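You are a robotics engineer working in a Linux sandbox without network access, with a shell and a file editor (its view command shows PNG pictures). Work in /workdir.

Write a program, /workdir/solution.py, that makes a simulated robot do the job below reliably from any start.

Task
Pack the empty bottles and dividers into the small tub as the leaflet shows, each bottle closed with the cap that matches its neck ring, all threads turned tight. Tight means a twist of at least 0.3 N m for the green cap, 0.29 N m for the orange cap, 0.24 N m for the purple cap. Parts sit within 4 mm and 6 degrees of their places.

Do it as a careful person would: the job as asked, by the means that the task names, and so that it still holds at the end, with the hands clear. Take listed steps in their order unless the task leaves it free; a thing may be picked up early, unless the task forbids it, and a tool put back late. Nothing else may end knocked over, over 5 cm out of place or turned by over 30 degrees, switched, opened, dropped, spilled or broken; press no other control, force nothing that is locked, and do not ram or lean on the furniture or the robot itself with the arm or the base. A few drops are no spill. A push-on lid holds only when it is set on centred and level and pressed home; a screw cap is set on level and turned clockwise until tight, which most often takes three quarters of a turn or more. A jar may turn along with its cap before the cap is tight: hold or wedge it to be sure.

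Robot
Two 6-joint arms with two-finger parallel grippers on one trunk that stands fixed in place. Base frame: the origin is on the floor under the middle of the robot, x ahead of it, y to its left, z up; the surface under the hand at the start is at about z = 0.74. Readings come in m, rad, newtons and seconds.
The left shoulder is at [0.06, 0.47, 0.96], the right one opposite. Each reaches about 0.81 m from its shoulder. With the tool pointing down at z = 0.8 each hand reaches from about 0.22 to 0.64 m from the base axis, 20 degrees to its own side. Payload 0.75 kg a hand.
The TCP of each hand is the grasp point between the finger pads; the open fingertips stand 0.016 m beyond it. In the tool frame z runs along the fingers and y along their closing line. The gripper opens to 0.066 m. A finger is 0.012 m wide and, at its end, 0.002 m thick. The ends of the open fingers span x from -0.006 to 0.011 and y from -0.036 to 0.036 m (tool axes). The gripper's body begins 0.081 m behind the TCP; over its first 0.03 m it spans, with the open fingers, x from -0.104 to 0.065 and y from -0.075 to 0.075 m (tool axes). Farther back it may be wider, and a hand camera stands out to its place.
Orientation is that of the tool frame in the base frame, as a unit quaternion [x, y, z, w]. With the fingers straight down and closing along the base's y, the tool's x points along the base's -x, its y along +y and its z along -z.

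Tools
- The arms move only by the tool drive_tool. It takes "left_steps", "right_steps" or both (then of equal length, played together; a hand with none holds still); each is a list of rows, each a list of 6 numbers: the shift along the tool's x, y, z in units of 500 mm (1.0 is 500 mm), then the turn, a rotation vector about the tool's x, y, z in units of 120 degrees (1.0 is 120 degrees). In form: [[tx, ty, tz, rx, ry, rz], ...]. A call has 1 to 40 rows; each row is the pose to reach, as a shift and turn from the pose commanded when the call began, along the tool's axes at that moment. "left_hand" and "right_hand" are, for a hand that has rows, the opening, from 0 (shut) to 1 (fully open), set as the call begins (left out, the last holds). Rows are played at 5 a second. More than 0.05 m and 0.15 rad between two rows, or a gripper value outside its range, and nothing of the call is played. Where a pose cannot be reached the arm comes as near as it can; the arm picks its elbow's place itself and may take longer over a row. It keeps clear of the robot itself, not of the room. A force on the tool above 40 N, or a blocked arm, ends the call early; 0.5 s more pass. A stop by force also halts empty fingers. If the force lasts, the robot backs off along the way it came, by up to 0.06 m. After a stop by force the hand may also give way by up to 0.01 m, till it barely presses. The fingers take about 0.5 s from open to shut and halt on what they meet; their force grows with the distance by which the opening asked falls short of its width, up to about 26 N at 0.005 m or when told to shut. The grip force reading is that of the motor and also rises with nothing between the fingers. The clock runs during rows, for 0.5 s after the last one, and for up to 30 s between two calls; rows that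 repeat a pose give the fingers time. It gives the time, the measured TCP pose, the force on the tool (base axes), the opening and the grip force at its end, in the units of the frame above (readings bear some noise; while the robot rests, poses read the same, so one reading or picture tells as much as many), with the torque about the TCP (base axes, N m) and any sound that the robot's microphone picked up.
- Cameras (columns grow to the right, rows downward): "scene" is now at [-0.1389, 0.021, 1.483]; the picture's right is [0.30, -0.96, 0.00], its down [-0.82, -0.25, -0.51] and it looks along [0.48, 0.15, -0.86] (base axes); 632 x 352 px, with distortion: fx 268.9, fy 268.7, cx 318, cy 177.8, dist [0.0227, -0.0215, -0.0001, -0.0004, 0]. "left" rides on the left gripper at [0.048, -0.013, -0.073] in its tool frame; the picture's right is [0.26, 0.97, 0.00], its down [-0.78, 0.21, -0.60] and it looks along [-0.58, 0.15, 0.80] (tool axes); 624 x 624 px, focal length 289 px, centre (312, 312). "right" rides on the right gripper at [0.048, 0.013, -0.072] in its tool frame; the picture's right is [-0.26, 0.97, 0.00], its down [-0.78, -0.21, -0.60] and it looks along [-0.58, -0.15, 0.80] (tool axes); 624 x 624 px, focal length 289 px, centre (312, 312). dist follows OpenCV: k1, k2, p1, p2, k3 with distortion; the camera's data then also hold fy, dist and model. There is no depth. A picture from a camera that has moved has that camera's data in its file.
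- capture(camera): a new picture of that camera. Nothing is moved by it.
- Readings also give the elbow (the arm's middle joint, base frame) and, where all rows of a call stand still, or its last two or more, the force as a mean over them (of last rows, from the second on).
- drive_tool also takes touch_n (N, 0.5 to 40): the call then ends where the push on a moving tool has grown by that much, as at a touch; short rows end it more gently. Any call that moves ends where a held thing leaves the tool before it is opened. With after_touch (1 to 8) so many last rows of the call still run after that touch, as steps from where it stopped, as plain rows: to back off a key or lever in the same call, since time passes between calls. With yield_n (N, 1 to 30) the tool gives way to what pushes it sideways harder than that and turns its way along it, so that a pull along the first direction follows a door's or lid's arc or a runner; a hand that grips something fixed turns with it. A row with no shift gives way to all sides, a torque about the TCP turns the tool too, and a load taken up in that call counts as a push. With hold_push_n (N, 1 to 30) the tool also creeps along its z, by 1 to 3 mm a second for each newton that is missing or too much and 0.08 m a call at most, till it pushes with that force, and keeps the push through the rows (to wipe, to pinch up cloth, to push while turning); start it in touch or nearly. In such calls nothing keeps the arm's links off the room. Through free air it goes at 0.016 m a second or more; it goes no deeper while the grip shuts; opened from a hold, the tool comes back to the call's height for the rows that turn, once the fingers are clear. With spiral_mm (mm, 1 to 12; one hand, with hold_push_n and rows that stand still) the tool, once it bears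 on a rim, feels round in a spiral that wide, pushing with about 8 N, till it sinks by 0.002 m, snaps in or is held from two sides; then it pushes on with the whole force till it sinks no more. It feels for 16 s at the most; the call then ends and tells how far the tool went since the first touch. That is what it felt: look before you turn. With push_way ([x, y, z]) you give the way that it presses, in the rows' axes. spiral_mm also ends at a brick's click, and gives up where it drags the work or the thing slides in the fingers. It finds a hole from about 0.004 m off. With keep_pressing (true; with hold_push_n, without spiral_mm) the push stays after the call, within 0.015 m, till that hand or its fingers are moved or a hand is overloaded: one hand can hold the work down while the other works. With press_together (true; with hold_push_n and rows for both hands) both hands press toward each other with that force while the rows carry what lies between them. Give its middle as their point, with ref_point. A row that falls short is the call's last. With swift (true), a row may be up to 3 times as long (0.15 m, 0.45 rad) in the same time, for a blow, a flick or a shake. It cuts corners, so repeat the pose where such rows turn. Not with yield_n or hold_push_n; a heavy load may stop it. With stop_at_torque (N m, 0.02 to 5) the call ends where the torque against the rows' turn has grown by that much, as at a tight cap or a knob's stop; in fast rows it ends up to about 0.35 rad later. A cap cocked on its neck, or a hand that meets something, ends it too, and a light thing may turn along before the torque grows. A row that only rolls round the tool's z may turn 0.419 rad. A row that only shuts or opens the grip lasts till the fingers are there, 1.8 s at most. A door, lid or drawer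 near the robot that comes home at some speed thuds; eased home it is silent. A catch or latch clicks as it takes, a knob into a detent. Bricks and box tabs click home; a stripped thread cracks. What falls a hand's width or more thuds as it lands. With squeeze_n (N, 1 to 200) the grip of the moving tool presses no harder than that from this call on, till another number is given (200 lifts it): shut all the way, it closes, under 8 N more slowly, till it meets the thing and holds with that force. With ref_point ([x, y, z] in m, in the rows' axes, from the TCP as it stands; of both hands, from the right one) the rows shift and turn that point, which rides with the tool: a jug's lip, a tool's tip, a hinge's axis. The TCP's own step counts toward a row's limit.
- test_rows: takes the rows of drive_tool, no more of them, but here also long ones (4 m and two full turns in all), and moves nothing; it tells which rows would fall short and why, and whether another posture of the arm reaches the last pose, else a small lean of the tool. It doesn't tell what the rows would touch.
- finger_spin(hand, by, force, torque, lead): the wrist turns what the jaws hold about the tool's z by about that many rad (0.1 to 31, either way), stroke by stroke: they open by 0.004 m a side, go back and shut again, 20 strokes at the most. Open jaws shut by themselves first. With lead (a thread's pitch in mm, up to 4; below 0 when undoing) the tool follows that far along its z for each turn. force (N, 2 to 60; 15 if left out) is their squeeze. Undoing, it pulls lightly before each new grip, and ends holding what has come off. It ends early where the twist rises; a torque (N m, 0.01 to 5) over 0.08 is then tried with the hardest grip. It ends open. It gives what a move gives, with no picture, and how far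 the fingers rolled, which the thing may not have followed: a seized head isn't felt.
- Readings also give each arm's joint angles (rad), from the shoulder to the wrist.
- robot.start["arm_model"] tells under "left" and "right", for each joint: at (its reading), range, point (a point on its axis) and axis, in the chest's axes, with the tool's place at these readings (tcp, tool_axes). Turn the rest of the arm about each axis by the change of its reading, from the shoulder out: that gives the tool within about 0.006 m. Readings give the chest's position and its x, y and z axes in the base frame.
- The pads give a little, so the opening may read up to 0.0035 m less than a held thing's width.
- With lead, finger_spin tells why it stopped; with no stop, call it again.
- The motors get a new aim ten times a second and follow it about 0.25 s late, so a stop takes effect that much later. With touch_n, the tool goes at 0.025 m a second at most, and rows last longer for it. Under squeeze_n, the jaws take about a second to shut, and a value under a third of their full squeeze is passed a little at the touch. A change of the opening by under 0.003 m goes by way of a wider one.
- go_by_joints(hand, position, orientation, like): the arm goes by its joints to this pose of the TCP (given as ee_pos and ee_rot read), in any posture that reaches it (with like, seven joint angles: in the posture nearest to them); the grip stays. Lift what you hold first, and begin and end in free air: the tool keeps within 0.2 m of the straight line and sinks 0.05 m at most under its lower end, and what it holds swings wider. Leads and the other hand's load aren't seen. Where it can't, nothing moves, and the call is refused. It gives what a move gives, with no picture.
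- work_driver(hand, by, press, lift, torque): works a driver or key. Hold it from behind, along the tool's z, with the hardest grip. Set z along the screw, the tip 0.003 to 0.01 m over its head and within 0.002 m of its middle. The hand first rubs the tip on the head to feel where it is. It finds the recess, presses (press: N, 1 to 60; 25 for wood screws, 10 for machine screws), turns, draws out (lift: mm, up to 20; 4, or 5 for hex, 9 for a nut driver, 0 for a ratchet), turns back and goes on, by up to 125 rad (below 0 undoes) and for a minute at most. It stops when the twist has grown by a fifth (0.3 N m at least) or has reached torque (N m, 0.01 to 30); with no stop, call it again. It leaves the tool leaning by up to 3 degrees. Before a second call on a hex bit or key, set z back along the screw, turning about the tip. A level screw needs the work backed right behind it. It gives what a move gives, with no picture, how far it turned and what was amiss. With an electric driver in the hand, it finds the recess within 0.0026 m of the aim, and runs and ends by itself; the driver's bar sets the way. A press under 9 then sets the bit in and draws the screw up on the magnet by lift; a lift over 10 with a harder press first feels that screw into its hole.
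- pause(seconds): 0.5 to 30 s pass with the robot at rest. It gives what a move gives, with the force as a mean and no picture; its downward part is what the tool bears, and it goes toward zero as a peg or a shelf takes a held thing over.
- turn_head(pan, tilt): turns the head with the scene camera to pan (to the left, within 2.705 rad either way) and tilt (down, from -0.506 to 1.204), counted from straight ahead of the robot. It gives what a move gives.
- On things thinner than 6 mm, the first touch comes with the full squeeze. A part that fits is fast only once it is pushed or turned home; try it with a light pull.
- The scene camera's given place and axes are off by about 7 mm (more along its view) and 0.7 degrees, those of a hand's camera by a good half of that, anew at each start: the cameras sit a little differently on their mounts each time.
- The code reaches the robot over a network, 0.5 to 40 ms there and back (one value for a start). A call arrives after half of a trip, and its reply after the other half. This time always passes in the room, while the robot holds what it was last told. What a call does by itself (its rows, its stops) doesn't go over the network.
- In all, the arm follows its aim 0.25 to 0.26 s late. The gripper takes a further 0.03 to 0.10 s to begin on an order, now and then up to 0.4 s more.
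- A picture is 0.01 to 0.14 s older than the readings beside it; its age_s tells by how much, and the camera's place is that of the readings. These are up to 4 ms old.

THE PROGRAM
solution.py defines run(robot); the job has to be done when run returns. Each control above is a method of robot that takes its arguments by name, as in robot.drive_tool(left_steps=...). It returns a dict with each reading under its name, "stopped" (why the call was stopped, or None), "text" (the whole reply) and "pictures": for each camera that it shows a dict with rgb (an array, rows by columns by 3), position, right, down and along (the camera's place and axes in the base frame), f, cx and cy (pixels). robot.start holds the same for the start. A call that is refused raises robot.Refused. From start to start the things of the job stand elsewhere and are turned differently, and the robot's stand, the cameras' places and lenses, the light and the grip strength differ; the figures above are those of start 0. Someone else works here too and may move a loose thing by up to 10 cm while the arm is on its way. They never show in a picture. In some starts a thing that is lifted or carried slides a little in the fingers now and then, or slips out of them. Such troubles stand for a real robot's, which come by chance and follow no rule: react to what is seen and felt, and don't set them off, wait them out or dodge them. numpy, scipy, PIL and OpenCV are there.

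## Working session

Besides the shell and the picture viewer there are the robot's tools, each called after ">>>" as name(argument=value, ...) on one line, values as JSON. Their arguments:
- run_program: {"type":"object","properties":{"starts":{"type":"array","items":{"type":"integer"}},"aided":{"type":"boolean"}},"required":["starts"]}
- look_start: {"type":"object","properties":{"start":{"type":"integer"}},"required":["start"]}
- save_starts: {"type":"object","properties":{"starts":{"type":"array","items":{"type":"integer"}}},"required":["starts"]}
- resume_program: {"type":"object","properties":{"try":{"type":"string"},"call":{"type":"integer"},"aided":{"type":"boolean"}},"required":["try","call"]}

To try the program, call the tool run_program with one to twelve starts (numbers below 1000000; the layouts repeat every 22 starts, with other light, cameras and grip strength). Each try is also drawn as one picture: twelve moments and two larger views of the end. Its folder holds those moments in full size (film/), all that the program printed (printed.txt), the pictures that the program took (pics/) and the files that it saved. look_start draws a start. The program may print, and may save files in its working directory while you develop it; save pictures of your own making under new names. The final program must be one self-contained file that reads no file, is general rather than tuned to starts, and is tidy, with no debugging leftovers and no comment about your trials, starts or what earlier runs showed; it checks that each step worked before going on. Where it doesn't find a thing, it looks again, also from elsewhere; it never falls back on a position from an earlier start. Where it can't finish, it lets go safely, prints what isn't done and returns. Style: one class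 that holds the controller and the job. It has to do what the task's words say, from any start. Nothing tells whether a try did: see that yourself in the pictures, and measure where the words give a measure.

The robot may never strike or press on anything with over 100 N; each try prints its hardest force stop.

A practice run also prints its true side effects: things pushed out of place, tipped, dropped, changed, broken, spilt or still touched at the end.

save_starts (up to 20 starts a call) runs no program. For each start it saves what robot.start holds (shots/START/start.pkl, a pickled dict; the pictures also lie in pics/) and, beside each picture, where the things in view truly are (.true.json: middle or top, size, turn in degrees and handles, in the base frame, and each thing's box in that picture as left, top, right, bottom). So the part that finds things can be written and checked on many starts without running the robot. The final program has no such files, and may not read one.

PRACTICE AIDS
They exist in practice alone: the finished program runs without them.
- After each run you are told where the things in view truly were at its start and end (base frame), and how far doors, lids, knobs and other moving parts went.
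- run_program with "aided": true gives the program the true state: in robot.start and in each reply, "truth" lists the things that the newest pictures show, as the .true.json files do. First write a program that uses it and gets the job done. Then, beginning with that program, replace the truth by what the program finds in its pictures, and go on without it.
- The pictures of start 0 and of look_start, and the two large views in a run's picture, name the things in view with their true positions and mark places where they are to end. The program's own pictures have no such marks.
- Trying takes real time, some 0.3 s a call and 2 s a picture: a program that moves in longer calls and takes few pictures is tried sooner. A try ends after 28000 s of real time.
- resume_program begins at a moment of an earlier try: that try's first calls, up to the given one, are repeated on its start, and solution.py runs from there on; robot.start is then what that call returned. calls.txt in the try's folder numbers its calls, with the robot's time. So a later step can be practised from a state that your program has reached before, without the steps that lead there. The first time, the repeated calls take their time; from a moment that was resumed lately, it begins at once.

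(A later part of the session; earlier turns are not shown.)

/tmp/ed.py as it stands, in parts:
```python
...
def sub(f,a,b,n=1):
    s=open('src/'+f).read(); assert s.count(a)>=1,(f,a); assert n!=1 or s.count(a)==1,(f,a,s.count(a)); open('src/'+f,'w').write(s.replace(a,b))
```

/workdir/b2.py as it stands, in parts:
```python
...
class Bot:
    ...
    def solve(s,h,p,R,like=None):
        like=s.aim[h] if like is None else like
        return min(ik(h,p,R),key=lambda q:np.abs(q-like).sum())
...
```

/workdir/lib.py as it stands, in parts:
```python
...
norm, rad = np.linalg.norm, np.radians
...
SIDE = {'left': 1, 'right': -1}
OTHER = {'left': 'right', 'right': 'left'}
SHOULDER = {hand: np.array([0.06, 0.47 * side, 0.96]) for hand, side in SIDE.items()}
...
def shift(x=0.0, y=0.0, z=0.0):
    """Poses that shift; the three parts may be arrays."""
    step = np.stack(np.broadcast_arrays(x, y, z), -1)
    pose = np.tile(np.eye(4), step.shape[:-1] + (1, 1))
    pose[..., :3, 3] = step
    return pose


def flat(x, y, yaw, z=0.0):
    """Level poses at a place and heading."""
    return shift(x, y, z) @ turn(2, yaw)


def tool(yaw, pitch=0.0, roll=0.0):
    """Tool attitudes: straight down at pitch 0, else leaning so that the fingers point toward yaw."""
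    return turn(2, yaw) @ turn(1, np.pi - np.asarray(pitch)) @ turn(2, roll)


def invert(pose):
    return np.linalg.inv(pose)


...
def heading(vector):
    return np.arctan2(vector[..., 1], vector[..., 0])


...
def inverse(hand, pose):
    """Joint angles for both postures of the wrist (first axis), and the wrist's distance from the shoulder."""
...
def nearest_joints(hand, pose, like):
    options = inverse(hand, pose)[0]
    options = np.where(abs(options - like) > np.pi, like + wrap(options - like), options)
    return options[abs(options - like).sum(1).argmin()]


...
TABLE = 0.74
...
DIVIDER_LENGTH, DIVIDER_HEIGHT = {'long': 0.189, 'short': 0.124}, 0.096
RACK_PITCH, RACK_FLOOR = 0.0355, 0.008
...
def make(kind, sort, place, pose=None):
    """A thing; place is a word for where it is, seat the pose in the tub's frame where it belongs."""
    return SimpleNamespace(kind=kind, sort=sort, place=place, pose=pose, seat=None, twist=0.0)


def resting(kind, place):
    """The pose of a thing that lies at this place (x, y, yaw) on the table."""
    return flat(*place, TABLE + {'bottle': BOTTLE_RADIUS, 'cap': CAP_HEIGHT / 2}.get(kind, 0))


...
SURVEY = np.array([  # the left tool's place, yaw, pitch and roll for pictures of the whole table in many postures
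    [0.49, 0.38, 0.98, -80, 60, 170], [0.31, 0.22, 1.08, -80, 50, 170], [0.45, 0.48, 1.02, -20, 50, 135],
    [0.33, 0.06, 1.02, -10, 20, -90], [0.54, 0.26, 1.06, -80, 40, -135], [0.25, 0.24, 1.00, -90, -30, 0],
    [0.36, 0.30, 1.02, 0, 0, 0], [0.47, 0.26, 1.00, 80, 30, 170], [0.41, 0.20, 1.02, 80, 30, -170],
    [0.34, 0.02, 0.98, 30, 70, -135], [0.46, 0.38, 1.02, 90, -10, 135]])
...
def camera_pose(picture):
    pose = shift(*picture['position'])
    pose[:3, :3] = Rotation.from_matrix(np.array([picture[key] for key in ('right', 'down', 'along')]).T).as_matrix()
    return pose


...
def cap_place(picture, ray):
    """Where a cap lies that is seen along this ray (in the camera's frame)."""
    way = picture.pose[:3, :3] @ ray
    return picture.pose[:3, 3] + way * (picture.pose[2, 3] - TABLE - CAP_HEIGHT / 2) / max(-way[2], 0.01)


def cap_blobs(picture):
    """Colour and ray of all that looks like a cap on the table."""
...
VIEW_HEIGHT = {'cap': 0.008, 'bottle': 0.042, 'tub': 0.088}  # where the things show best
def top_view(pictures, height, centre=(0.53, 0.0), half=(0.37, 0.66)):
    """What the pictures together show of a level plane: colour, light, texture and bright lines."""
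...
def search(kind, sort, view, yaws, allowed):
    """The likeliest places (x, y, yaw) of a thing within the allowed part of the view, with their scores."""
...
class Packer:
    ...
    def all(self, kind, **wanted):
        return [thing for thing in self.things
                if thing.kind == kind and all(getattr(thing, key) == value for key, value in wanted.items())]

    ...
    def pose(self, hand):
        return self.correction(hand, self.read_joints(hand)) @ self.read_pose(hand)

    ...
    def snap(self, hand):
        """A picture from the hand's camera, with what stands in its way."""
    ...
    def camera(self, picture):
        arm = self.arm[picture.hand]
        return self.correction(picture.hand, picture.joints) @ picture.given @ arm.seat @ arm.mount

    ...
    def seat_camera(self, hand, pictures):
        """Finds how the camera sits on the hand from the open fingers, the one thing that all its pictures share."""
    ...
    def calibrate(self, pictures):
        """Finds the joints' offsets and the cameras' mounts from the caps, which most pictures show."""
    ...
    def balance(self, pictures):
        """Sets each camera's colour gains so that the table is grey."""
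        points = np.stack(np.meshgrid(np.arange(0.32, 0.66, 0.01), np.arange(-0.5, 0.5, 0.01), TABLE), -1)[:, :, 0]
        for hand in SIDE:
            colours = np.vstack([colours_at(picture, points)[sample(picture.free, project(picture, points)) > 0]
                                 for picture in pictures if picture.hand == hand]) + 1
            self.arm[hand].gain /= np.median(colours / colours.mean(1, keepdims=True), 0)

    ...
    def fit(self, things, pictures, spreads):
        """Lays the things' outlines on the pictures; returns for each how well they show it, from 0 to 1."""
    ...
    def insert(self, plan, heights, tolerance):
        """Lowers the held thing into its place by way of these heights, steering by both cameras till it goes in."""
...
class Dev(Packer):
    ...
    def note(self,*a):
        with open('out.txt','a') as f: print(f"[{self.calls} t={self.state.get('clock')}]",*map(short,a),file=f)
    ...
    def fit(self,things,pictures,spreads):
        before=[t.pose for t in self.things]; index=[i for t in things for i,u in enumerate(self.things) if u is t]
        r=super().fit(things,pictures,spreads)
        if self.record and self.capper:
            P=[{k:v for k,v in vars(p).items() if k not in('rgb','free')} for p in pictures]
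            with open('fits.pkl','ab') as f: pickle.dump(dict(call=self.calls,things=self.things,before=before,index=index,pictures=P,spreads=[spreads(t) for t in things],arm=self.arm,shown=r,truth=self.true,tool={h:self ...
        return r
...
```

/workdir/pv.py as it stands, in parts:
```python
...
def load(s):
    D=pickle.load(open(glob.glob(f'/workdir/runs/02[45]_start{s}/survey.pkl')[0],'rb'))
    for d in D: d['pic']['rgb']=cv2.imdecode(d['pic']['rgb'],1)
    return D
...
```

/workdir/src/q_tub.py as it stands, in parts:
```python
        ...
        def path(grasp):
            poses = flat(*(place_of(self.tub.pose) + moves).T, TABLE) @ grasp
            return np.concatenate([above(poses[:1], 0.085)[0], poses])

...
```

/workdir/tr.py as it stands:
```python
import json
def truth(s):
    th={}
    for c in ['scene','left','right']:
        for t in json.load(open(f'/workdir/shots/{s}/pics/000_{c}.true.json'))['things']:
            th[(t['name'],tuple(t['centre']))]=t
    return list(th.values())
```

```bash
cd /workdir && cat lg.sh; cat v5.py; cat v1.py; cat rp.py; head -70 runs/031_start47/out.txt | cut -c1-200
```

```text
# lg.sh folder from to [exclude-regex]
awk -F'[][ ]' -v a=$2 -v b=$3 '$2>=a && $2<=b' runs/$1/out.txt | grep -v "^\[[0-9]* t=[0-9.]*\] \(${4:-lower\|candidate}\)" | sed -E 's/ t=[0-9.]+//; s/-?[0-9.]+e-[0-9]+/0/g; s/the commanded pose is now the measured one//; s/cap\/bottle yaw/yaws/' | cut -c1-${5:-190}
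from rp import *
# v5.py folder id,id,.. kind cols w : outlines of the best fit that used each picture (all things of the fit)
f=sys.argv[1]; ids=list(map(int,sys.argv[2].split(','))); kind=sys.argv[3]; cols=int(sys.argv[4]); w=int(sys.argv[5]); I=[]
R=records(f)
for i in ids:
    r=max([r for r in R if i in [p['id'] for p in r['pictures']] and r['things'][r['index'][0]].kind==kind],key=lambda r:r['shown'][0])
    b,T,P=setup(f,r); p=[p for p in P if p.id==i][0]
    for t in b.things: t.pose=t.after
    S=b.sights(T,[p],0.0012); t=T[0]
    c=project(p,mouth(t)-0.012*Z if kind=='bottle' else t.pose[:3,3]-0.04*Z); x0,y0=np.clip(c-w/2,0,624-w).astype(int)
    I.append(draw(p,S,750/w,(x0,y0,w))[::-1,::-1][:749,:749])
sheet(I,cols)
from rp import *
f=sys.argv[1]; ids=list(map(int,sys.argv[2].split(','))); cols=int(sys.argv[3]); z=float(sys.argv[4])
I=[cv2.convertScaleAbs(cv2.imread(f'runs/{f}/k{i:03d}.jpg')[::-1,::-1,::-1],alpha=1.2) for i in ids]
sheet(I,cols,z=z)
# offline replay of recorded fits
import pickle,sys,copy
from pv import *
def records(folder):
    R=[]
    with open(f'/workdir/runs/{folder}/fits.pkl','rb') as f:
        while True:
            try: R.append(pickle.load(f))
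            except EOFError: return R
def setup(folder,r,start=0):
    b=Quiet(Replay(start)); b.record=False; b.things=r['things']; b.arm=r['arm']; b.true=r['truth']; b.tub=b.all('tub')[0]
    for t,p in zip(b.things,r['before']): t.after=t.pose; t.pose=p
    P=[]
    for m in r['pictures']:
        p=SimpleNamespace(**m); p.rgb=cv2.imread(f'/workdir/runs/{folder}/k{p.id:03d}.jpg')[...,::-1].copy(); p.free=(cv2.imread(f'/workdir/runs/{folder}/k{p.id:03d}.png',0)>0).astype(np.uint8); P.append(p)
    return b,[b.things[i] for i in r['index']],P
def snap_cargo(b):
    for t in b.cargo(b.tub):
        s=invert(b.tub.pose)@t.pose
        if getattr(t,'seat',None) is not None: continue
        if t.kind=='divider': t.seat=flat(round(s[0,3]/RIB)*RIB,0,(t.sort=='short')*np.pi/2,0.052)
        else: t.seat=cell(t.sort,np.sign(s[1,3]))@(UPRIGHT if t.kind=='bottle' else shift(z=0.09))
        t.pose=b.tub.pose@t.seat
[56 t=102.5] candidate tub small [0.571 -0.045 0.5236] 0 0.7383
[56 t=102.5] candidate bottle green [0.523 -0.426 0] 0 0.7613
[56 t=102.5] candidate bottle orange [0.553 -0.315 3.142] 0 0.7843
[56 t=102.5] candidate bottle purple [0.499 0.252 0] 0 0.7681
[56 t=102.5] candidate bottle green [0.517 0.156 0] 0 0.7684
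[56 t=102.5] candidate bottle orange [0.586 0.372 3.142] 0 0.8226
[56 t=102.5] candidate bottle purple [0.499 -0.219 0] 0 0.7068
[56 t=102.5] candidate cap green [0.334 0.138 0] 0 0.9783
[56 t=102.5] candidate cap orange [0.355 0.315 0] 0 0.9838
[56 t=102.5] candidate cap purple [0.343 0.249 0] 0 0.9767
[56 t=102.5] candidate cap green [0.283 -0.333 0] 0 0.9796
[56 t=102.5] candidate cap orange [0.358 -0.21 0] 0 0.9769
[56 t=102.5] candidate cap purple [0.328 -0.438 0] 0 0.9781
[56 t=102.5] checkpoint survey call 56 cpu 27.9 wall 19:03:05
[56 t=102.5] aside bottle purple [0.5002 0.2488 0.0627] [0.397 0.49 2.793] 2.504
[58 t=133.4] spot bottle purple k23 0.769 [-1.8 -0.9 0.0 0.0 0.0 8.1] | err [11.4 17.8 -1.0] tilt 90
[61 t=138.4] take left bottle purple width 0.0503 miss [0.2337 -0.1084 -0.6858 -1.569 -0.605 -2.057]
[65 t=146.7] held bottle purple k24 0 0 [0.4755] [-4.4 0.6 1.8 0.1 -23.8 23.5] | err [3.9 14.5 -5.1] tilt 90
[65 t=146.7] held bottle purple k24 0 0.006 [0.4755] [-4.2 0.6 1.7 -0.1 -23.2 22.5] | err [4.2 14.4 -5.0] tilt 90
[65 t=146.7] held bottle purple k24 0.1 0 [0.4669] [-4.1 0.3 1.2 0.5 -14.8 16.3] | err [4.3 14.6 -4.6] tilt 90
[65 t=146.7] held bottle purple k24 -0.1 0 [0.4853] [-4.1 0.5 1.6 -0.7 -23.8 23.0] | err [4.3 14.4 -5.0] tilt 90
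[65 t=146.7] held bottle purple k24 0.22 0 [0.3058] [-4.6 0.9 -0.5 2.8 91.4 37.5] | err [4.0 14.1 -3.4] tilt 90
[65 t=146.7] held bottle purple k24 -0.22 0 [0.3505] [-1.4 -0.0 6.7 -0.1 -201.7 1.1] | err [6.4 14.1 -9.0] tilt 90
[66 t=149.7] lower 0.012 [-1.6 -0.8 -1.9 -2.7 4.9 1.0]
[67 t=151.2] lower 0.0005 [-0.902 -0.4283 -1.143 -2.471 1.445 -1.073]
[70 t=154.7] spot bottle purple k25 0.7848 [-4.4 1.2 0.0 0.0 0.0 43.0] | err [5.7 14.4 -1.0] tilt 90
[70 t=154.7] aside bottle green [0.5181 0.1616 0.02704] [0.637 0.49 2.793] 6.976
[73 t=162.2] spot bottle green k26 0.7738 [-1.3 -1.5 0.0 0.0 0.0 11.3] | err [15.8 18.1 -1.0] tilt 90
[78 t=170.0] take left bottle green width 0.0503 miss [0.03303 -0.4756 1.481 -0.5241 0.9847 -1.52]
[82 t=178.4] held bottle green k27 0 0 [0.5318] [-3.8 0.7 2.2 -3.8 -10.7 14.1] | err [5.2 23.0 -5.9] tilt 90
[82 t=178.4] held bottle green k27 0 0.006 [0.4669] [-2.4 1.3 5.3 -4.4 -26.6 16.0] | err [7.0 21.8 -7.9] tilt 90
[82 t=178.4] held bottle green k27 0.1 0 [0.4194] [-3.2 0.7 2.2 -1.8 42.9 8.2] | err [5.8 22.5 -7.9] tilt 90
[82 t=178.4] held bottle green k27 -0.1 0 [0.5197] [-3.7 0.9 2.7 -5.1 -16.2 16.6] | err [5.4 22.8 -6.2] tilt 90
[82 t=178.4] held bottle green k27 0.22 0 [0.4032] [-3.3 0.8 0.5 -1.9 99.1 11.9] | err [5.5 22.7 -8.5] tilt 90
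[82 t=178.4] held bottle green k27 -0.22 0 [0.4028] [-2.0 0.7 9.5 -4.7 -226.0 12.3] | err [9.2 21.5 -4.1] tilt 90
[83 t=181.6] lower 0.012 [0.9 -0.7 -1.4 0.2 -0.7 -4.2]
[84 t=183.1] lower 0.0005 [0.1 -1.2 -0.6 -2.8 -0.0 -4.9]
[87 t=186.4] spot bottle green k28 0.7773 [-6.8 2.7 0.0 0.0 0.0 13.8] | err [7.5 22.2 -1.0] tilt 90
[87 t=186.4] aside cap orange [0.3567 0.3169 0] [0.317 0.445 1.571] 7.228
[90 t=191.5] spot cap orange k29 0.8889 [-2.757 0.2478 0 0 0 0] | err [10.9 14.2 0.0] tilt 0
[95 t=199.1] take left cap orange width 0.0299 miss [-0.7149 0.4765 -1.221 -0.6091 0.4075 2.598]
[98 t=203.5] held cap orange k30 0 0 [0.8235] [-1.192 0.4951 1.924 -2.118e-17 2.68e-17 6.528e-17] | err [6.4 14.6 -3.1] tilt 0
[99 t=206.2] lower 0.012 [-1.8 1.4 -1.2 2.8 5.9 2.0]
[100 t=207.7] lower 0.0005 [-1.435 0.7991 -0.9014 1.185 2.585 1.256]
[103 t=211.3] spot cap orange k31 0.8889 [-0.9255 -0.7059 0 0 0 0] | err [6.7 13.1 0.0] tilt 0
[103 t=211.3] aside cap purple [0.3451 0.2525 0] [0.377 0.415 1.571] 7.863
[105 t=214.6] spot cap purple k32 0.8889 [-1.538 0.07632 0 0 0 0] | err [13.5 13.6 0.0] tilt 0
[109 t=220.8] take left cap purple width 0.03 miss [-0.7 0.7 -0.9 3.6 5.9 1.4]
[112 t=225.3] held cap purple k33 0 0 [0.7647] [-0.6345 0.4119 0.9039 1.884e-16 9.368e-19 -4.353e-17] | err [8.3 15.2 -2.4] tilt 0
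[113 t=228.2] lower 0.012 [-1.8 0.1 -1.5 -0.5 7.7 -3.3]
[114 t=229.7] lower 0.0005 [-2.1 1.3 -0.8 3.7 8.5 -1.3]
[117 t=233.2] spot cap purple k34 0.8889 [-2.544 -2.835 0 0 0 0] | err [7.8 15.5 0.0] tilt 0
[117 t=233.2] aside cap green [0.3355 0.1406 0] [0.277 0.475 1.571] 8.307
[119 t=236.8] spot cap green k35 0.8889 [-0.9368 0.2615 0 0 0 0] | err [17.5 14.8 0.0] tilt 0
[123 t=243.1] take left cap green width 0.0295 miss [-0.7626 1.28 -0.7176 2.393 0.5642 -1.839]
[126 t=248.8] held cap green k36 0 0 [0.8235] [-0.943 0.5542 1.765 -2.845e-16 1.436e-16 1.944e-17] | err [5.5 12.7 -3.5] tilt 0
[127 t=251.7] lower 0.012 [-2.6 0.3 -1.0 0.3 6.1 -0.6]
[128 t=253.2] lower 0.0005 [-1.7 0.2 -0.7 0.9 4.6 4.3]
[131 t=256.7] spot cap green k37 0.8889 [-0.1566 2.122 0 0 0 0] | err [5.9 11.8 0.0] tilt 0
[131 t=256.7] station [0.5757 -0.04549 0.5362] [0.38 0.175 2.688] 9796 -0.99
[131 t=256.7] drag left 19 19 [0.5757 -0.04549 0.5362] [0.38 0.175 -0.4538] 6.939
[134 t=262.6] spot tub small k38 0.3964 [-4.9 -7.4 0.0 0.0 0.0 28.6] | err [-11.8 -2.4 0.0] tilt 0 yaw 2.363
[134 t=262.6] find again tub small table
[144 t=281.0] spot tub small k41 0.9447 [0.5114 -0.6432 0 0 0 -1.128] | err [-10.6 6.2 0.0] tilt 0 yaw 0.6566
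[156 t=302.2] spot tub small k42 0.3313 [-2.9 -6.0 0.0 0.0 0.0 31.8] | err [-10.0 -0.5 0.0] tilt 0 yaw 2.476
[156 t=302.2] find again tub small table
[166 t=320.5] spot tub small k45 0.9377 [0.03313 -0.15 0 0 0 -0.07269] | err [-10.5 6.1 0.0] tilt 0 yaw 0.6525
[170 t=330.6] station [0.5765 -0.04589 0.535] [0.38 0.175 2.688] 9898 -0.9888
[170 t=330.6] drag left 18 18 [0.5765 -0.04589 0.535] [0.38 0.175 -0.4538] 6.252
[172 t=332.2] spot tub small k46 0.3848 [-4.2 -4.9 0.0 0.0 0.0 25.9] | err [-11.6 -0.2 0.0] tilt 0 yaw 2.136
```

```bash
cd /workdir && python3 v5.py 031_start47 38,42,39,41 tub 2 624 && bash lg.sh 031_start47 172 420 | grep -v "station\|find again" | cut -c1-150 | head -60
```

```text
[172] spot tub small k46 0.3848 [-4.2 -4.9 0.0 0.0 0.0 25.9] | err [-11.6 -0.2 0.0] tilt 0 yaw 2.136
[182] spot tub small k49 0.9454 [-0.1197 0.04531 0 0 0 0.2234] | err [-10.6 6.1 0.0] tilt 0 yaw 0.6653
[192] spot tub small k50 0.3773 [-7.2 -6.2 0.0 0.0 0.0 47.4] | err [-13.7 -2.9 0.0] tilt 0 yaw 3.383
[202] spot tub small k53 0.9387 [0.1406 0.01632 0 0 0 -0.332] | err [-10.5 6.2 0.0] tilt 0 yaw 0.6462
[206] drag left 18 18 [0.5765 -0.04583 0.5349] [0.38 0.175 -0.4538] 6.242
[208] spot tub small k54 0.3883 [-4.0 -4.5 0.0 0.0 0.0 24.5] | err [-11.6 0.3 0.0] tilt 0 yaw 2.049
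[218] spot tub small k57 0.9386 [-0.1783 0.08238 0 0 0 0.4892] | err [-10.7 6.2 0.0] tilt 0 yaw 0.6743
[228] spot tub small k58 0.411 [-4.8 -6.6 0.0 0.0 0.0 35.0] | err [-11.4 -2.0 0.0] tilt 0 yaw 2.679
[228] drag left 19 19 [0.5756 -0.05396 0.5704] [0.38 0.175 -0.4538] 6.921
[230] spot tub small k59 0.5171 [-3.7 2.5 0.0 0.0 0.0 0.5] | err [-15.9 -1.8 0.0] tilt 0 yaw 2.706
[236] spot tub small k60 0.4266 [-4.1 -1.5 0.0 0.0 0.0 2.1] | err [-18.6 -5.3 0.0] tilt 0 yaw 2.829
[236] drag left 20 20 [0.5684 -0.05731 0.573] [0.38 0.175 -0.4538] 7.485
[238] spot tub small k61 0.5024 [-4.6 1.8 0.0 0.0 0.0 0.8] | err [-23.4 -6.3 0.0] tilt 0 yaw 2.875
[244] spot tub small k62 0.4593 [0.1 -1.6 0.0 0.0 0.0 -21.6] | err [-22.4 -7.6 0.0] tilt 0 yaw 1.636
[244] drag left 19 19 [0.5646 -0.05962 0.5522] [0.38 0.175 -0.4538] 7.893
[246] spot tub small k63 0.4442 [-0.9 2.3 0.0 0.0 0.0 9.0] | err [-24.4 -6.2 0.0] tilt 0 yaw 2.152
[253] spot tub small k64 0.4663 [0.9 -2.5 0.0 0.0 0.0 -21.2] | err [-22.3 -7.8 0.0] tilt 0 yaw 0.9363
[253] drag left 19 19 [0.5647 -0.05981 0.5399] [0.38 0.175 -0.4538] 7.681
[255] spot tub small k65 0.4755 [-1.0 2.3 0.0 0.0 0.0 17.0] | err [-24.3 -6.3 0.0] tilt 0 yaw 1.908
[261] spot tub small k66 0.4631 [0.5 -2.0 0.0 0.0 0.0 -28.8] | err [-22.9 -7.8 0.0] tilt 0 yaw 0.2584
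[261] drag left 19 19 [0.5641 -0.05979 0.5281] [0.38 0.175 -0.4538] 7.549
[263] spot tub small k67 0.4683 [0.8 2.8 0.0 0.0 0.0 22.1] | err [-23.6 -4.9 0.0] tilt 0 yaw 1.527
[269] spot tub small k68 0.4208 [-1.7 0.3 0.0 0.0 0.0 -4.2] | err [-25.2 -5.5 0.0] tilt 0 yaw 1.287
[269] drag left 19 19 [0.5618 -0.05755 0.5461] [0.38 0.175 -0.4538] 7.933
[271] spot tub small k69 0.4868 [0.1 -1.5 0.0 0.0 0.0 20.4] | err [-24.4 -6.7 0.0] tilt 0 yaw 2.453
[277] spot tub small k70 0.4218 [-0.3 -1.3 0.0 0.0 0.0 -22.4] | err [-24.0 -8.0 0.0] tilt 0 yaw 1.169
[277] drag left 19 19 [0.563 -0.05999 0.544] [0.38 0.175 -0.4538] 8.005
[279] spot tub small k71 0.4333 [0.1 1.5 0.0 0.0 0.0 16.7] | err [-24.6 -6.6 0.0] tilt 0 yaw 2.125
[285] spot tub small k72 0.4251 [-0.9 0.2 0.0 0.0 0.0 -25.2] | err [-25.5 -6.9 0.0] tilt 0 yaw 0.6832
[285] drag left 19 19 [0.5615 -0.05894 0.5355] [0.38 0.175 -0.4538] 7.969
[287] spot tub small k73 0.4828 [1.6 -0.0 0.0 0.0 0.0 28.9] | err [-24.1 -6.1 0.0] tilt 0 yaw 2.337
[293] spot tub small k74 0.447 [-1.6 -0.5 0.0 0.0 0.0 -34.1] | err [-25.2 -7.4 0.0] tilt 0 yaw 0.3815
[293] Traceback (most recent call last):
[294] cpu 43.59
```

View /workdir/v/a.png

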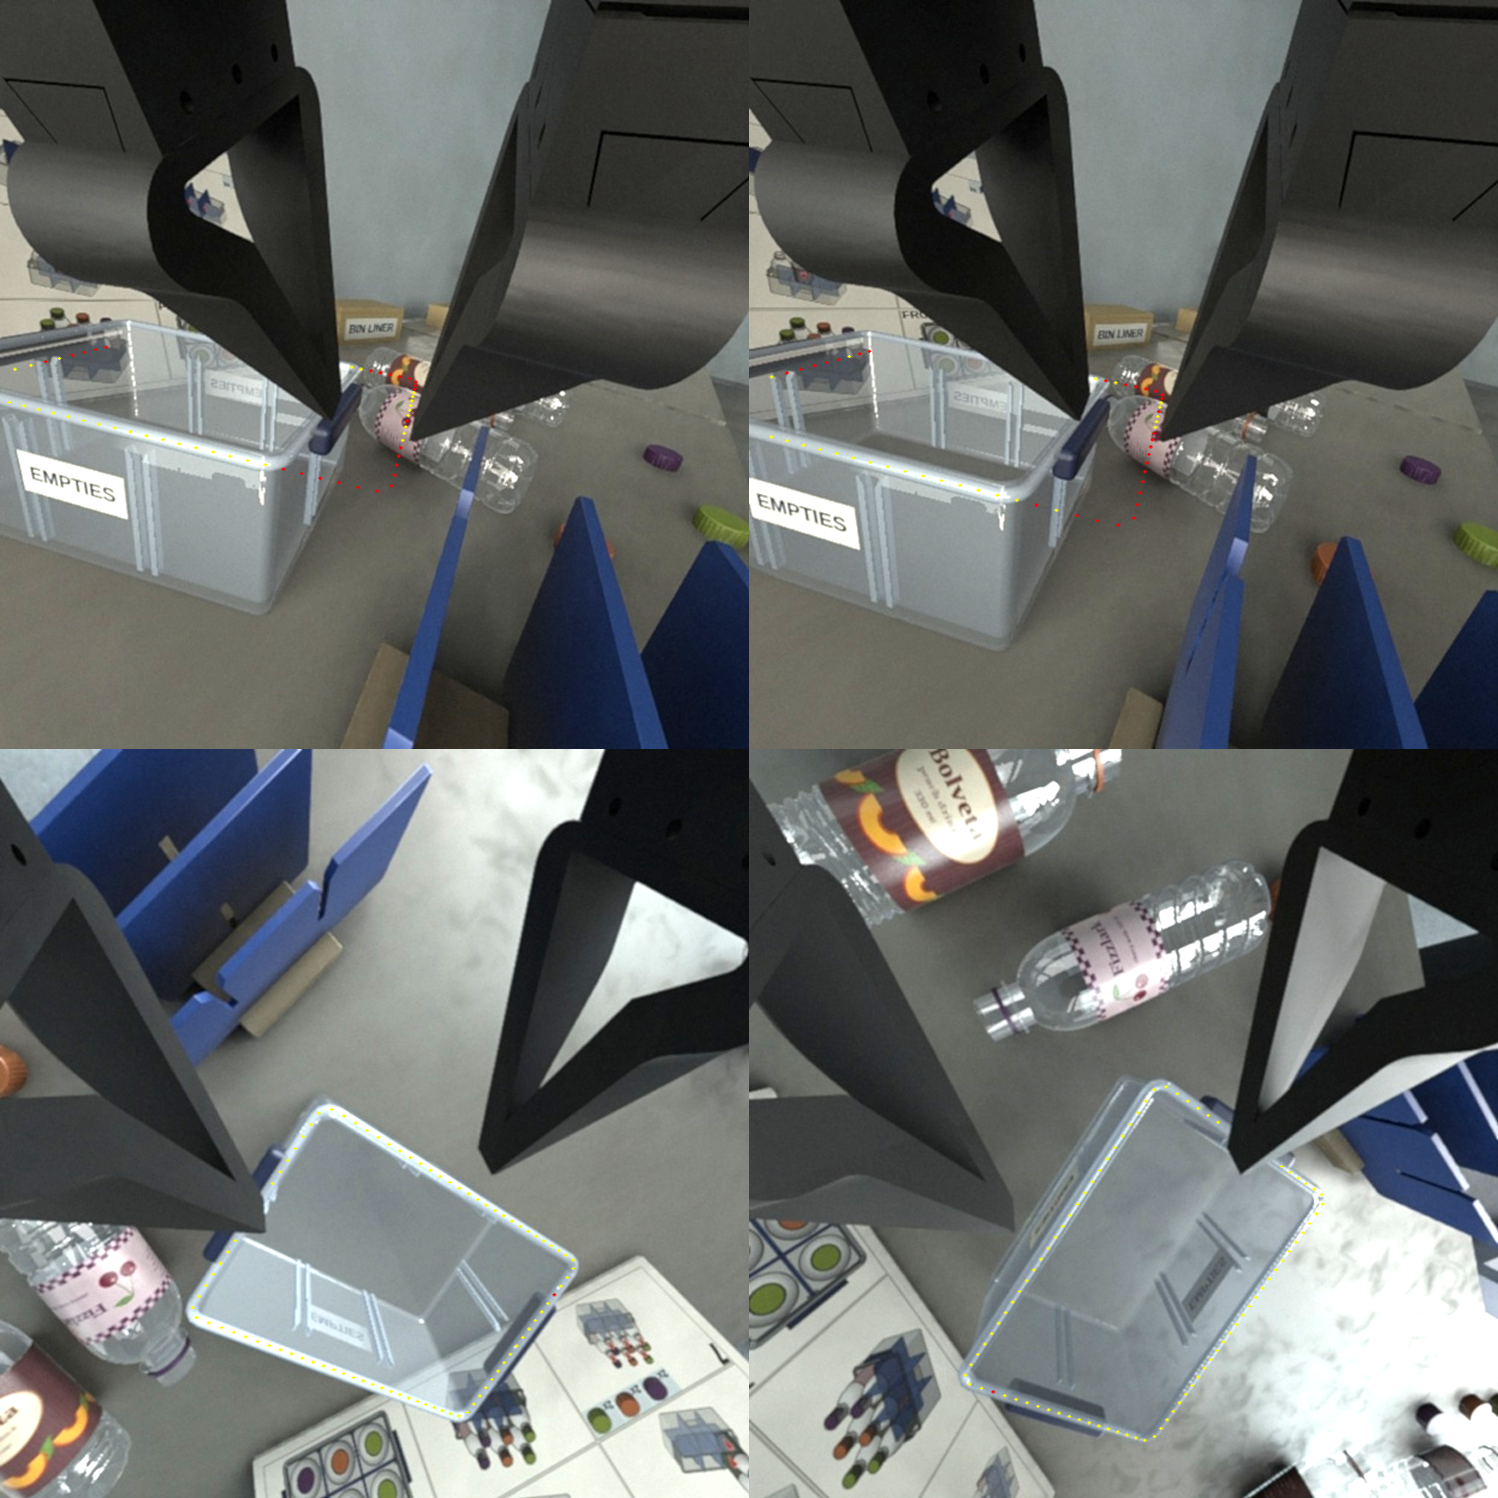

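```bash
cd /workdir && cat pv.py; ls runs/031_start47 | grep -v '^k[0-9]' ; ls runs/031_start47/pics | head -8; head -12 runs/031_start47/calls.txt | cut -c1-250; cat runs/031_start47/pics/$(ls runs/031_start47/pics | grep json | sed -n 5p); head -5 runs/031_start47/trace.txt; cat src/a_geometry.py
```

```text
# offline helpers for the perception
import pickle,glob,sys,json
from lib import *
from tr import truth
STARTS=[0,1,2,3,4,5,6,7,9,14,17,18]
def load(s):
    D=pickle.load(open(glob.glob(f'/workdir/runs/02[45]_start{s}/survey.pkl')[0],'rb'))
    for d in D: d['pic']['rgb']=cv2.imdecode(d['pic']['rgb'],1)
    return D
def true_things(s): return [SimpleNamespace(kind=k,sort=so,pose=p,place='table') for k,so,p in map(from_truth,truth(s))]
def sheet(I,cols,out='v/a.png',z=1):
    I=list(I)
    while len(I)%cols: I.append(I[0]*0)
    im=np.vstack([np.hstack(I[i:i+cols]) for i in range(0,len(I),cols)])
    cv2.imwrite(out,cv2.resize(im,None,fx=z,fy=z,interpolation=cv2.INTER_AREA)[...,::-1])
class Replay:
    Refused=Exception
    def __init__(r,s): r.start=pickle.load(open(f'/workdir/shots/{s}/start.pkl','rb'))
    def capture(r,camera): return dict(pictures={camera:r.pic})
class Quiet(Dev):
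    record=False
    def note(self,*a):
        if self.verbose: print(*a)
    verbose=False
def survey_of(s):
    b=Quiet(Replay(s)); P=[]
    for d in load(s)[1:]:
        b.state=d['state']; b.robot.pic=d['pic']; P.append(b.snap(d['cam']))
    return b,P
def calibrated(s):
    b,P=survey_of(s); A=pickle.load(open(f'v/cal{s}.pkl','rb'))
    for h in SIDE: b.arm[h].offset=A[h].offset; b.arm[h].mount=A[h].mount; b.arm[h].seat=A[h].seat; b.arm[h].gain[:]=A[h].gain
    for p in P: p.pose=b.camera(p)
    return b,P
def draw(p,sights,z=1,box=None):
    im=cv2.convertScaleAbs(p.rgb,alpha=1.4); x0,y0,w=box or (0,0,624)
    im=cv2.resize(im[y0:y0+w,x0:x0+w],None,fx=z,fy=z,interpolation=cv2.INTER_CUBIC)
    for x in sights:
        if x.picture is p:
            for u,m in zip(project(p,carry(x.thing.pose,x.points)),x.match): cv2.circle(im,(((u-[x0,y0]+0.5)*z-0.5)*8).astype(int),8,(255,255,0) if m else (255,0,0),-1,cv2.LINE_AA,3)
    return im
calls.txt
cp_survey.pkl
film
film.png
fits.pkl
out.txt
pics
printed.txt
solution.py
trace.txt
000_left.json
000_left.png
000_right.json
000_right.png
000_scene.json
000_scene.png
008_left.json
008_left.png
1 0.8 s go_by_joints
2 4.4 s drive_tool
3 5.2 s go_by_joints
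4 9.1 s drive_tool
5 13.3 s drive_tool
6 13.3 s capture
7 16.1 s drive_tool
8 16.1 s capture
9 19.6 s drive_tool
10 19.6 s capture
11 23.6 s drive_tool
12 25.2 s drive_tool
{"position": [0.3284, 0.2499, 1.1612], "right": [-0.8471, -0.4214, 0.3239], "down": [-0.4917, 0.8527, -0.1767], "along": [-0.2017, -0.3089, -0.9295], "f": 289.2, "cx": 312.0, "cy": 312.0, "age_s": 0.04}1 0.8 r joints [ 0.3202 -0.1504  1.0521] [-0.2  0.1 -0.6  0.5  3.4 -1. ] q [ 0.89  0.17  1.38 -0.    1.58  0.89] F [4.1, 5.1, -1.3] T [-0.05, -0.02, 0.02] w 0.066
2 4.4 r  [ 0.2715 -0.4997  1.0407] [-1.5 -0.3 -0.7  1.2  3.5  0.4] q [-0.12 -0.55  2.15 -0.02  1.44  0.23] F [2.6, 1.1, -0.5] T [-0.12, -0.19, 0.02] w 0.066
3 5.2 l joints [0.3368 0.1088 1.0107] [-0.1  0.2  1.2 -2.8 -0.3  0.1] q [0.92 0.33 1.28 0.   1.52 0.92] F [5.1, -5.1, -4.0] T [-0.23, -0.12, 0.01] w 0.066
4 9.1 l  [0.2703 0.4996 1.0405] [-0.3  0.4 -0.5 -1.2  3.5 -0.4] q [-0.12 -0.55  2.15 -0.02  1.45  0.23] F [6.1, -0.6, 4.4] T [0.02, 0.12, 0.04] w 0.066
5 13.3 l  [0.4891 0.3807 0.9813] [ 0.9 -0.7 -1.3  2.9  1.4 -1.3] q [-0.2   0.3   1.78  1.1   1.34  1.28] F [-5.6, -0.6, -1.9] T [-0.09, -0.04, 0.02] w 0.066
"""Packs dividers and bottles into the tub in the leaflet's order, then screws the caps on tight."""
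import contextlib
import itertools
from types import SimpleNamespace

import cv2
import numpy as np
from scipy import ndimage, sparse
from scipy.sparse import csgraph
from scipy.spatial.transform import Rotation

norm, rad = np.linalg.norm, np.radians
X, Y, Z = np.eye(3)

# ---- The robot ----
SIDE = {'left': 1, 'right': -1}
OTHER = {'left': 'right', 'right': 'left'}
SHOULDER = {hand: np.array([0.06, 0.47 * side, 0.96]) for hand, side in SIDE.items()}
UPPER_ARM, FOREARM, WRIST_TO_TCP = np.array([0.0595, 0, 0.3]), 0.3, 0.1998
JOINT_LOW = np.array([-3.054, -1.815, 0.035, -3.054, -1.8326, -3.054])
JOINT_HIGH = np.array([3.054, 1.2217, 3.1067, 3.054, 2.199, 3.054])
OPEN_POSTURE = np.array([0, -0.15, 1.6, 0, 1.1, 0])  # high over the table and well away from the shoulder
REACH = 0.583  # farther from the shoulder, the wrist is too near the stretched arm
STAND = np.array([0.186, 1, 0.84])  # how far the robot's own stand reaches
FULL_OPENING = 0.066
ARM_SPREAD = np.repeat([0.025, 0.025, 0.0008, 0.005], 3)  # how far joint readings and camera mounts may be off
CAMERA_SPREAD = np.repeat([0.001, 0.004], 3)  # and what then remains unknown of a camera's pose


def turn(axis, angle):
    """Poses (4 x 4, batched like angle) that turn about axis 0, 1 or 2."""
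    angle = np.asarray(angle, float)
    pose = np.tile(np.eye(4), angle.shape + (1, 1))
    i, j = (axis + 1) % 3, (axis + 2) % 3
    pose[..., i, i] = pose[..., j, j] = np.cos(angle)
    pose[..., j, i] = np.sin(angle)
    pose[..., i, j] = -np.sin(angle)
    return pose


def shift(x=0.0, y=0.0, z=0.0):
    """Poses that shift; the three parts may be arrays."""
    step = np.stack(np.broadcast_arrays(x, y, z), -1)
    pose = np.tile(np.eye(4), step.shape[:-1] + (1, 1))
    pose[..., :3, 3] = step
    return pose


def flat(x, y, yaw, z=0.0):
    """Level poses at a place and heading."""
    return shift(x, y, z) @ turn(2, yaw)


def tool(yaw, pitch=0.0, roll=0.0):
    """Tool attitudes: straight down at pitch 0, else leaning so that the fingers point toward yaw."""
    return turn(2, yaw) @ turn(1, np.pi - np.asarray(pitch)) @ turn(2, roll)


def invert(pose):
    return np.linalg.inv(pose)


def carry(pose, points):
    """Points (n x 3) moved by one pose or by a batch of poses."""
    return points @ np.swapaxes(pose[..., :3, :3], -1, -2) + pose[..., None, :3, 3]


def twist(step):
    """The pose for a shift and a rotation vector."""
    pose = shift(*step[:3])
    pose[:3, :3] = Rotation.from_rotvec(step[3:]).as_matrix()
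    return pose


def untwist(pose):
    return np.concatenate([pose[..., :3, 3], Rotation.from_matrix(pose[..., :3, :3]).as_rotvec()], -1)


def between(start, end, count):
    """Poses along the straight way from start (left out) to end."""
    step = untwist(invert(start) @ end)
    return np.array([start @ twist(step * k / count) for k in range(1, count + 1)])


def wrap(angle, period=2 * np.pi):
    return (angle + period / 2) % period - period / 2


def heading(vector):
    return np.arctan2(vector[..., 1], vector[..., 0])


def grid(*values):
    """All combinations of the values, as one flat array for each."""
    return [axis.ravel() for axis in np.meshgrid(*values, indexing='ij')]


def links(hand, joints):
    """The poses of elbow, wrist and tool."""
    sign, q = -SIDE[hand], np.moveaxis(np.asarray(joints), -1, 0)
    elbow = shift(*SHOULDER[hand]) @ turn(2, sign * q[0]) @ turn(1, q[1]) @ shift(*UPPER_ARM) @ turn(1, q[2])
    wrist = elbow @ shift(z=FOREARM) @ turn(2, sign * q[3]) @ turn(1, q[4])
    return elbow, wrist, wrist @ turn(2, sign * q[5]) @ shift(z=WRIST_TO_TCP)


def forward(hand, joints):
    return links(hand, joints)[2]


def inverse(hand, pose):
    """Joint angles for both postures of the wrist (first axis), and the wrist's distance from the shoulder."""
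    sign = -SIDE[hand]
    wrist = pose[..., :3, 3] - WRIST_TO_TCP * pose[..., :3, 2] - SHOULDER[hand]
    span, upper, kink = norm(wrist, axis=-1), norm(UPPER_ARM), np.arctan2(UPPER_ARM[0], UPPER_ARM[2])
    bend = np.arccos(np.clip((span ** 2 - upper ** 2 - FOREARM ** 2) / (2 * upper * FOREARM), -1, 1))
    waist = heading(wrist)
    shoulder = (np.arctan2(norm(wrist[..., :2], axis=-1), wrist[..., 2]) - kink
                - np.arctan2(FOREARM * np.sin(bend), upper + FOREARM * np.cos(bend)))
    rest = turn(1, -shoulder - bend - kink) @ turn(2, -waist) @ pose
    return np.array([np.stack([sign * waist, shoulder, bend + kink,
                               sign * np.arctan2(flip * rest[..., 1, 2], flip * rest[..., 0, 2]),
                               flip * np.arccos(np.clip(rest[..., 2, 2], -1, 1)),
                               sign * np.arctan2(flip * rest[..., 2, 1], -flip * rest[..., 2, 0])], -1)
                     for flip in (1, -1)]), span


def nearest_joints(hand, pose, like):
    options = inverse(hand, pose)[0]
    options = np.where(abs(options - like) > np.pi, like + wrap(options - like), options)
    return options[abs(options - like).sum(1).argmin()]


def lag(hand, joints, way):
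    """How far the soft joints rest from their command after moving each its way (-1, 0 or 1)."""
    elbow, wrist, tip = links(hand, joints)
    out = turn(2, -SIDE[hand] * joints[0])[:3, 0]
    load = out @ (8.2 * elbow[:3, 3] + 11.4 * wrist[:3, 3] - 19.6 * SHOULDER[hand] + 0.7 * tip[:3, 2])
    droop = 0.7 * np.cross(tip[:3, 2], -Z)
    sag = [0, 3 + 3.1 * load, 6.5, -15 * SIDE[hand] * droop @ elbow[:3, 2], 8 * droop @ wrist[:3, 1], 0]
    friction = [3, 8 + 1.75 * abs(load), 7.5, 3, 5, 3]
    return 0.001 * (np.array(sag) - way * np.array(friction))


def hand_balls(opening):
    """Balls (x, y, z, radius, in the tool frame) that outline the gripper."""
    depth = np.linspace(0.015, -0.069, 9)
    known = [-0.07, -0.055, -0.04, -0.02, 0.0, 0.015]
    back, front, inner, outer = (np.interp(depth, known, values) / 1000 for values in (
        [-19, -27, -23, -14, -6, -2], [19, 28, 22, 14, 11, 7], [9, 8, 6, 4, 1, 0], [28, 29, 27, 19, 10, 2]))
    fingers = [np.c_[x, side * (opening / 2 + y), depth, 0 * depth] for side in (1, -1)
               for x, y in ((back, inner), (front, inner), (back, outer), (front, outer), ((back + front) / 2, outer))]
    rail = [[0, y, -0.09, 0.015] for y in np.linspace(-0.063, 0.063, 7)]
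    cameras = [[x, y, z, size] for y in (-0.012, 0.012)
               for x, z, size in ((0.048, -0.081, 0.013), (-0.085, -0.11, 0.022), (-0.055, -0.115, 0.022))]
    wrist = [[0, 0, z, 0.036] for z in (-0.115, -0.155, -0.2)]
    return np.vstack(fingers + [rail, cameras, wrist])


def block(pose, half, radius=0.0):
    """A solid: a box with its upright edges grown by radius (a cylinder, where it has no width)."""
    return invert(pose), np.array(half, float), radius


def rod(start, end, radius):
    along = (end - start) / norm(end - start)
    pose = shift(*(start + end) / 2) @ turn(2, heading(along)) @ turn(1, np.arccos(np.clip(along[2], -1, 1)))
    return block(pose, [0, 0, norm(end - start) / 2], radius)


def gap(points, solids):
    """The distance from each point to the nearest solid, below zero inside of one."""
    least = np.full(points.shape[:-1], np.inf)
    for to_local, half, radius in solids:
        x, y, z = np.moveaxis(abs(points @ to_local[:3, :3].T + to_local[:3, 3]) - half, -1, 0)
        side = np.hypot(np.maximum(x, 0), np.maximum(y, 0)) + np.minimum(np.maximum(x, y), 0) - radius
        outside = np.hypot(np.maximum(side, 0), np.maximum(z, 0))
        least = np.minimum(least, outside + np.minimum(np.maximum(side, z), 0))
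    return least
```

```bash
cd /workdir && cat > sv.py <<'EOF'
# offline replay of the survey of a run folder
from rp import *
import os
def pic(path):
    d=json.load(open(path)); d['rgb']=cv2.imread(path[:-4]+'png')[...,::-1].copy()
    return {k:np.array(v) if isinstance(v,list) else v for k,v in d.items()}
class Rep:
    Refused=Exception
    def capture(r,camera): return dict(pictures={camera:r.pic})
def survey_pics(folder,cls=Quiet):
    r=Rep(); r.start=pickle.load(open('/workdir/shots/0/start.pkl','rb')); b=cls(r); P=[]
    files=[f for f in sorted(glob.glob(f'/workdir/runs/{folder}/pics/*.json')) if not os.path.basename(f).startswith('000')][:22]
    park={h:inverse(h,shift(0.27,0.5*SIDE[h],1.04)@tool(0.35*SIDE[h],0.1))[0][0] for h in SIDE}
    for k,f in enumerate(files):
        h='left' if 'left' in os.path.basename(f) else 'right'; r.pic=pic(f); view=SURVEY[k%11]*[1,SIDE[h],1,SIDE[h],1,SIDE[h]]
        q=nearest_joints(h,camera_pose(r.pic)@invert(b.arm[h].lens),inverse(h,shift(*view[:3])@tool(*rad(view[3:])))[0][0])
        b.state=dict(r.start)
        for hh,qq in((h,q),(OTHER[h],park[OTHER[h]])): b.state[hh+'_joint angles']=np.insert(qq,2,0)
        P.append(b.snap(h))
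    return b,P
def first_truth(folder):
    with open(f'/workdir/runs/{folder}/fits.pkl','rb') as f: return pickle.load(f)['truth']
if __name__=='__main__':
    f=sys.argv[1]; b,P=survey_pics(f)
    for h in SIDE: b.seat_camera(h,P)
    b.balance(P)
    for k,p in enumerate(P): print(k+1,p.hand,[(c[0],(cap_place(p,ray)[:2]*1000).round().astype(int).tolist()) for c,ray in cap_blobs(p)])
    b.calibrate(P)
    print({h:np.degrees(b.arm[h].offset).round(2) for h in SIDE})
    for k,p in enumerate(P): print(k+1,p.hand,[(c[0],(cap_place(p,ray)[:2]*1000).round().astype(int).tolist()) for c,ray in cap_blobs(p)])
    cp=pickle.load(open(f'runs/{f}/cp_survey.pkl','rb')); print({h:np.degrees(cp['arm'][h].offset).round(2) for h in SIDE})
EOF
python3 sv.py 031_start47; python3 -c "
from tr import truth
for t in truth(3): print(t['name'],t['centre'],t['yaw'])"
```

```text
1 left []
2 left [('g', [302, 96]), ('o', [323, 280]), ('p', [312, 214])]
3 left [('p', [342, 178])]
4 left [('g', [288, 130])]
5 left [('g', [291, 82]), ('o', [324, 275]), ('p', [308, 207])]
6 left [('g', [293, 136]), ('o', [305, 310]), ('p', [297, 247])]
7 left [('o', [319, 283]), ('p', [309, 216])]
8 left []
9 left [('g', [290, 116]), ('o', [310, 295])]
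10 left [('g', [298, 135])]
11 left [('o', [329, 263]), ('p', [316, 190])]
12 right [('g', [317, -363]), ('o', [386, -250]), ('p', [353, -459])]
13 right [('g', [325, -350])]
14 right [('g', [299, -384])]
15 right [('g', [329, -334]), ('o', [395, -207]), ('p', [380, -439])]
16 right [('o', [398, -234])]
17 right [('g', [549, -391]), ('g', [304, -321]), ('o', [370, -193]), ('p', [354, -420])]
18 right [('g', [313, -344]), ('g', [555, -415]), ('o', [378, -216]), ('p', [363, -445])]
19 right [('g', [307, -350]), ('p', [357, -451])]
20 right [('g', [311, -341]), ('o', [375, -213]), ('p', [361, -441])]
21 right [('g', [312, -361]), ('o', [380, -220])]
22 right [('o', [376, -238])]
{'left': array([ 0.07,  0.49, -0.58, -5.44, -1.63, -0.55]), 'right': array([-0.03, -0.04, -0.03,  2.16,  2.41,  3.63])}
1 left [('g', [335, 137]), ('o', [356, 315])]
2 left [('g', [333, 137]), ('o', [354, 315]), ('p', [343, 250])]
3 left [('g', [335, 137]), ('o', [356, 314]), ('p', [344, 250])]
4 left [('g', [333, 138])]
5 left [('g', [334, 137]), ('o', [355, 314]), ('p', [343, 250])]
6 left [('g', [333, 138]), ('o', [354, 315]), ('p', [343, 250])]
7 left [('o', [355, 315]), ('p', [343, 250])]
8 left []
9 left [('g', [332, 137]), ('o', [354, 315])]
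10 left [('g', [333, 137])]
11 left [('g', [334, 137]), ('o', [355, 314]), ('p', [343, 250])]
12 right [('g', [284, -333]), ('o', [359, -212]), ('p', [326, -437])]
13 right [('g', [284, -333])]
14 right [('g', [284, -335]), ('o', [359, -213])]
15 right [('g', [284, -334]), ('g', [513, -445]), ('o', [358, -212]), ('p', [326, -439])]
16 right [('o', [359, -211])]
17 right [('g', [522, -421]), ('g', [284, -334]), ('o', [358, -211]), ('p', [326, -437])]
18 right [('g', [284, -335]), ('g', [514, -419]), ('o', [359, -212]), ('p', [327, -439])]
19 right [('g', [284, -335]), ('p', [326, -439])]
20 right [('g', [284, -334]), ('o', [358, -211]), ('p', [326, -438])]
21 right [('g', [284, -335]), ('o', [358, -211])]
22 right [('o', [359, -212])]
{'left': array([-0.08,  0.17, -0.13, -5.57, -1.88, -0.66]), 'right': array([-0.4 , -0.32,  0.15,  2.2 ,  2.27,  3.66])}
small tub [0.587, -0.052, 0.785] 30.0
long divider [0.391, -0.031, 0.796] -72.0
short divider [0.322, -0.054, 0.796] -72.0
short divider [0.356, -0.043, 0.796] -72.0
small lime bottle [0.501, 0.142, 0.767] 90.0
small lime bottle [0.53, -0.432, 0.767] 90.0
small peach bottle [0.561, -0.328, 0.767] -89.0
small peach bottle [0.572, 0.352, 0.767] -88.0
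small cherry bottle [0.487, 0.23, 0.767] 92.0
small cherry bottle [0.509, -0.226, 0.767] 89.0
green cap [0.293, -0.338, 0.747] -93.0
green cap [0.317, 0.126, 0.747] -86.0
orange cap [0.343, 0.303, 0.747] -87.0
orange cap [0.369, -0.216, 0.747] -91.0
purple cap [0.334, -0.443, 0.747] -89.0
purple cap [0.33, 0.239, 0.747] -92.0
```

```bash
cd /workdir && cp -r src v/src_031 && cat /tmp/ed.py && cat build.py && python3 - <<'EOF'
import sys; sys.path.insert(0,'/tmp')
from ed import sub
sub('n_seeing','''    def survey(self, pictures):
        """Finds everything on the table, and calibrates the arms on it."""
        for hand in SIDE:
            self.seat_camera(hand, pictures)
        self.balance(pictures)
        self.calibrate(pictures)
        low, middle, high = (top_view(pictures, TABLE + height) for height in VIEW_HEIGHT.values())
''','''    def find_rack(self, pictures):
        """Finds the rack by the dividers that stand in it; returns its place."""
        view, dividers = top_view(pictures, TABLE + VIEW_HEIGHT['tub'], (0.42, 0), (0.26, 0.4)), self.all('divider')
        places = search('rack', '', view, rad(np.arange(0, 360, 4)), True)
        if not places:
            raise RuntimeError('the rack is not to be seen')
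        for divider, slot in zip(dividers, (1, 0, -1)):
            divider.pose = resting('rack', places[0][0]) @ shift(0, slot * RACK_PITCH, RACK_FLOOR + DIVIDER_HEIGHT / 2)
        self.rack.place = 'lost'
        shown = self.fit(dividers, pictures, lambda divider: np.array([0.006, 0.004, 0, 0, 0, 0.03]))
        self.note('rack', places[0][0], shown)  #dev
        middle = np.mean([divider.pose[:3, 3] for divider in dividers], 0)
        self.rack.place, self.rack.pose = 'table', flat(*middle[:2], heading(dividers[0].pose[:3, 0]), TABLE)
        return middle

    def join_arms(self, pictures):
        """Turns the arms about their waists until both see the rack in one place; the caps alone may not tie them."""
        places = [self.find_rack([picture for picture in pictures if picture.hand == hand]) for hand in SIDE]
        levers = np.array([np.cross(Z, place - SHOULDER[hand]) for hand, place in zip(SIDE, places)])
        self.note('join', (places[0] - places[1]) * 1000)  #dev
        for hand, angle in zip(SIDE, np.linalg.solve(levers.T[:2], (places[0] - places[1])[:2])):
            self.arm[hand].offset[0] += angle
        for picture in pictures:
            picture.pose = self.camera(picture)

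    def survey(self, pictures):
        """Finds everything on the table, and calibrates the arms on it."""
        self.leaflet, self.rack, self.tub = make('leaflet', '', 'lost'), make('rack', '', 'lost'), make('tub', 'small', 'lost')
        self.things = [self.leaflet, self.rack, self.tub] + [make('divider', sort, 'rack') for sort in ('long', 'short', 'short')]
        for hand in SIDE:
            self.seat_camera(hand, pictures)
        self.balance(pictures)
        self.calibrate(pictures)
        self.join_arms(pictures)
        self.find_rack(pictures)
        low, middle, high = (top_view(pictures, TABLE + height) for height in VIEW_HEIGHT.values())
''')
EOF
```

```text
import re
def sub(f,a,b,n=1):
    s=open('src/'+f).read(); assert s.count(a)>=1,(f,a); assert n!=1 or s.count(a)==1,(f,a,s.count(a)); open('src/'+f,'w').write(s.replace(a,b))
import sys,glob,re
# usage: build.py final | build.py dev [tail.py]
parts=sorted(glob.glob('/workdir/src/[a-y]_*.py')); mode=sys.argv[1]
txt=''
for p in parts:
    s=open(p).read().rstrip('\n')+'\n'
    txt+=('\n' if s.startswith('    ') else '\n\n' if txt else '')+s
if mode=='final':
    txt=''.join(l for l in txt.splitlines(True) if not l.rstrip().endswith('#dev'))
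    txt=txt.replace('Refused as why:','Refused:')
    txt+='\n\n'+open('/workdir/src/z_run.py').read()
else:
    txt+='\n\n'+open('/workdir/src/z_dev.py').read()
    open('/workdir/lib.py','w').write(txt)
    if len(sys.argv)>2: txt+='\n\n'+open(sys.argv[2]).read()
if mode=='final' or len(sys.argv)>2: open('/workdir/solution.py','w').write(txt)Traceback (most recent call last):
  File "<stdin>", line 3, in <module>
  File "/tmp/ed.py", line 3, in sub
    s=open('src/'+f).read(); assert s.count(a)>=1,(f,a); assert n!=1 or s.count(a)==1,(f,a,s.count(a)); open('src/'+f,'w').write(s.replace(a,b))
      ~~~~^^^^^^^^^^
FileNotFoundError: [Errno 2] No such file or directory: 'src/n_seeing'
```

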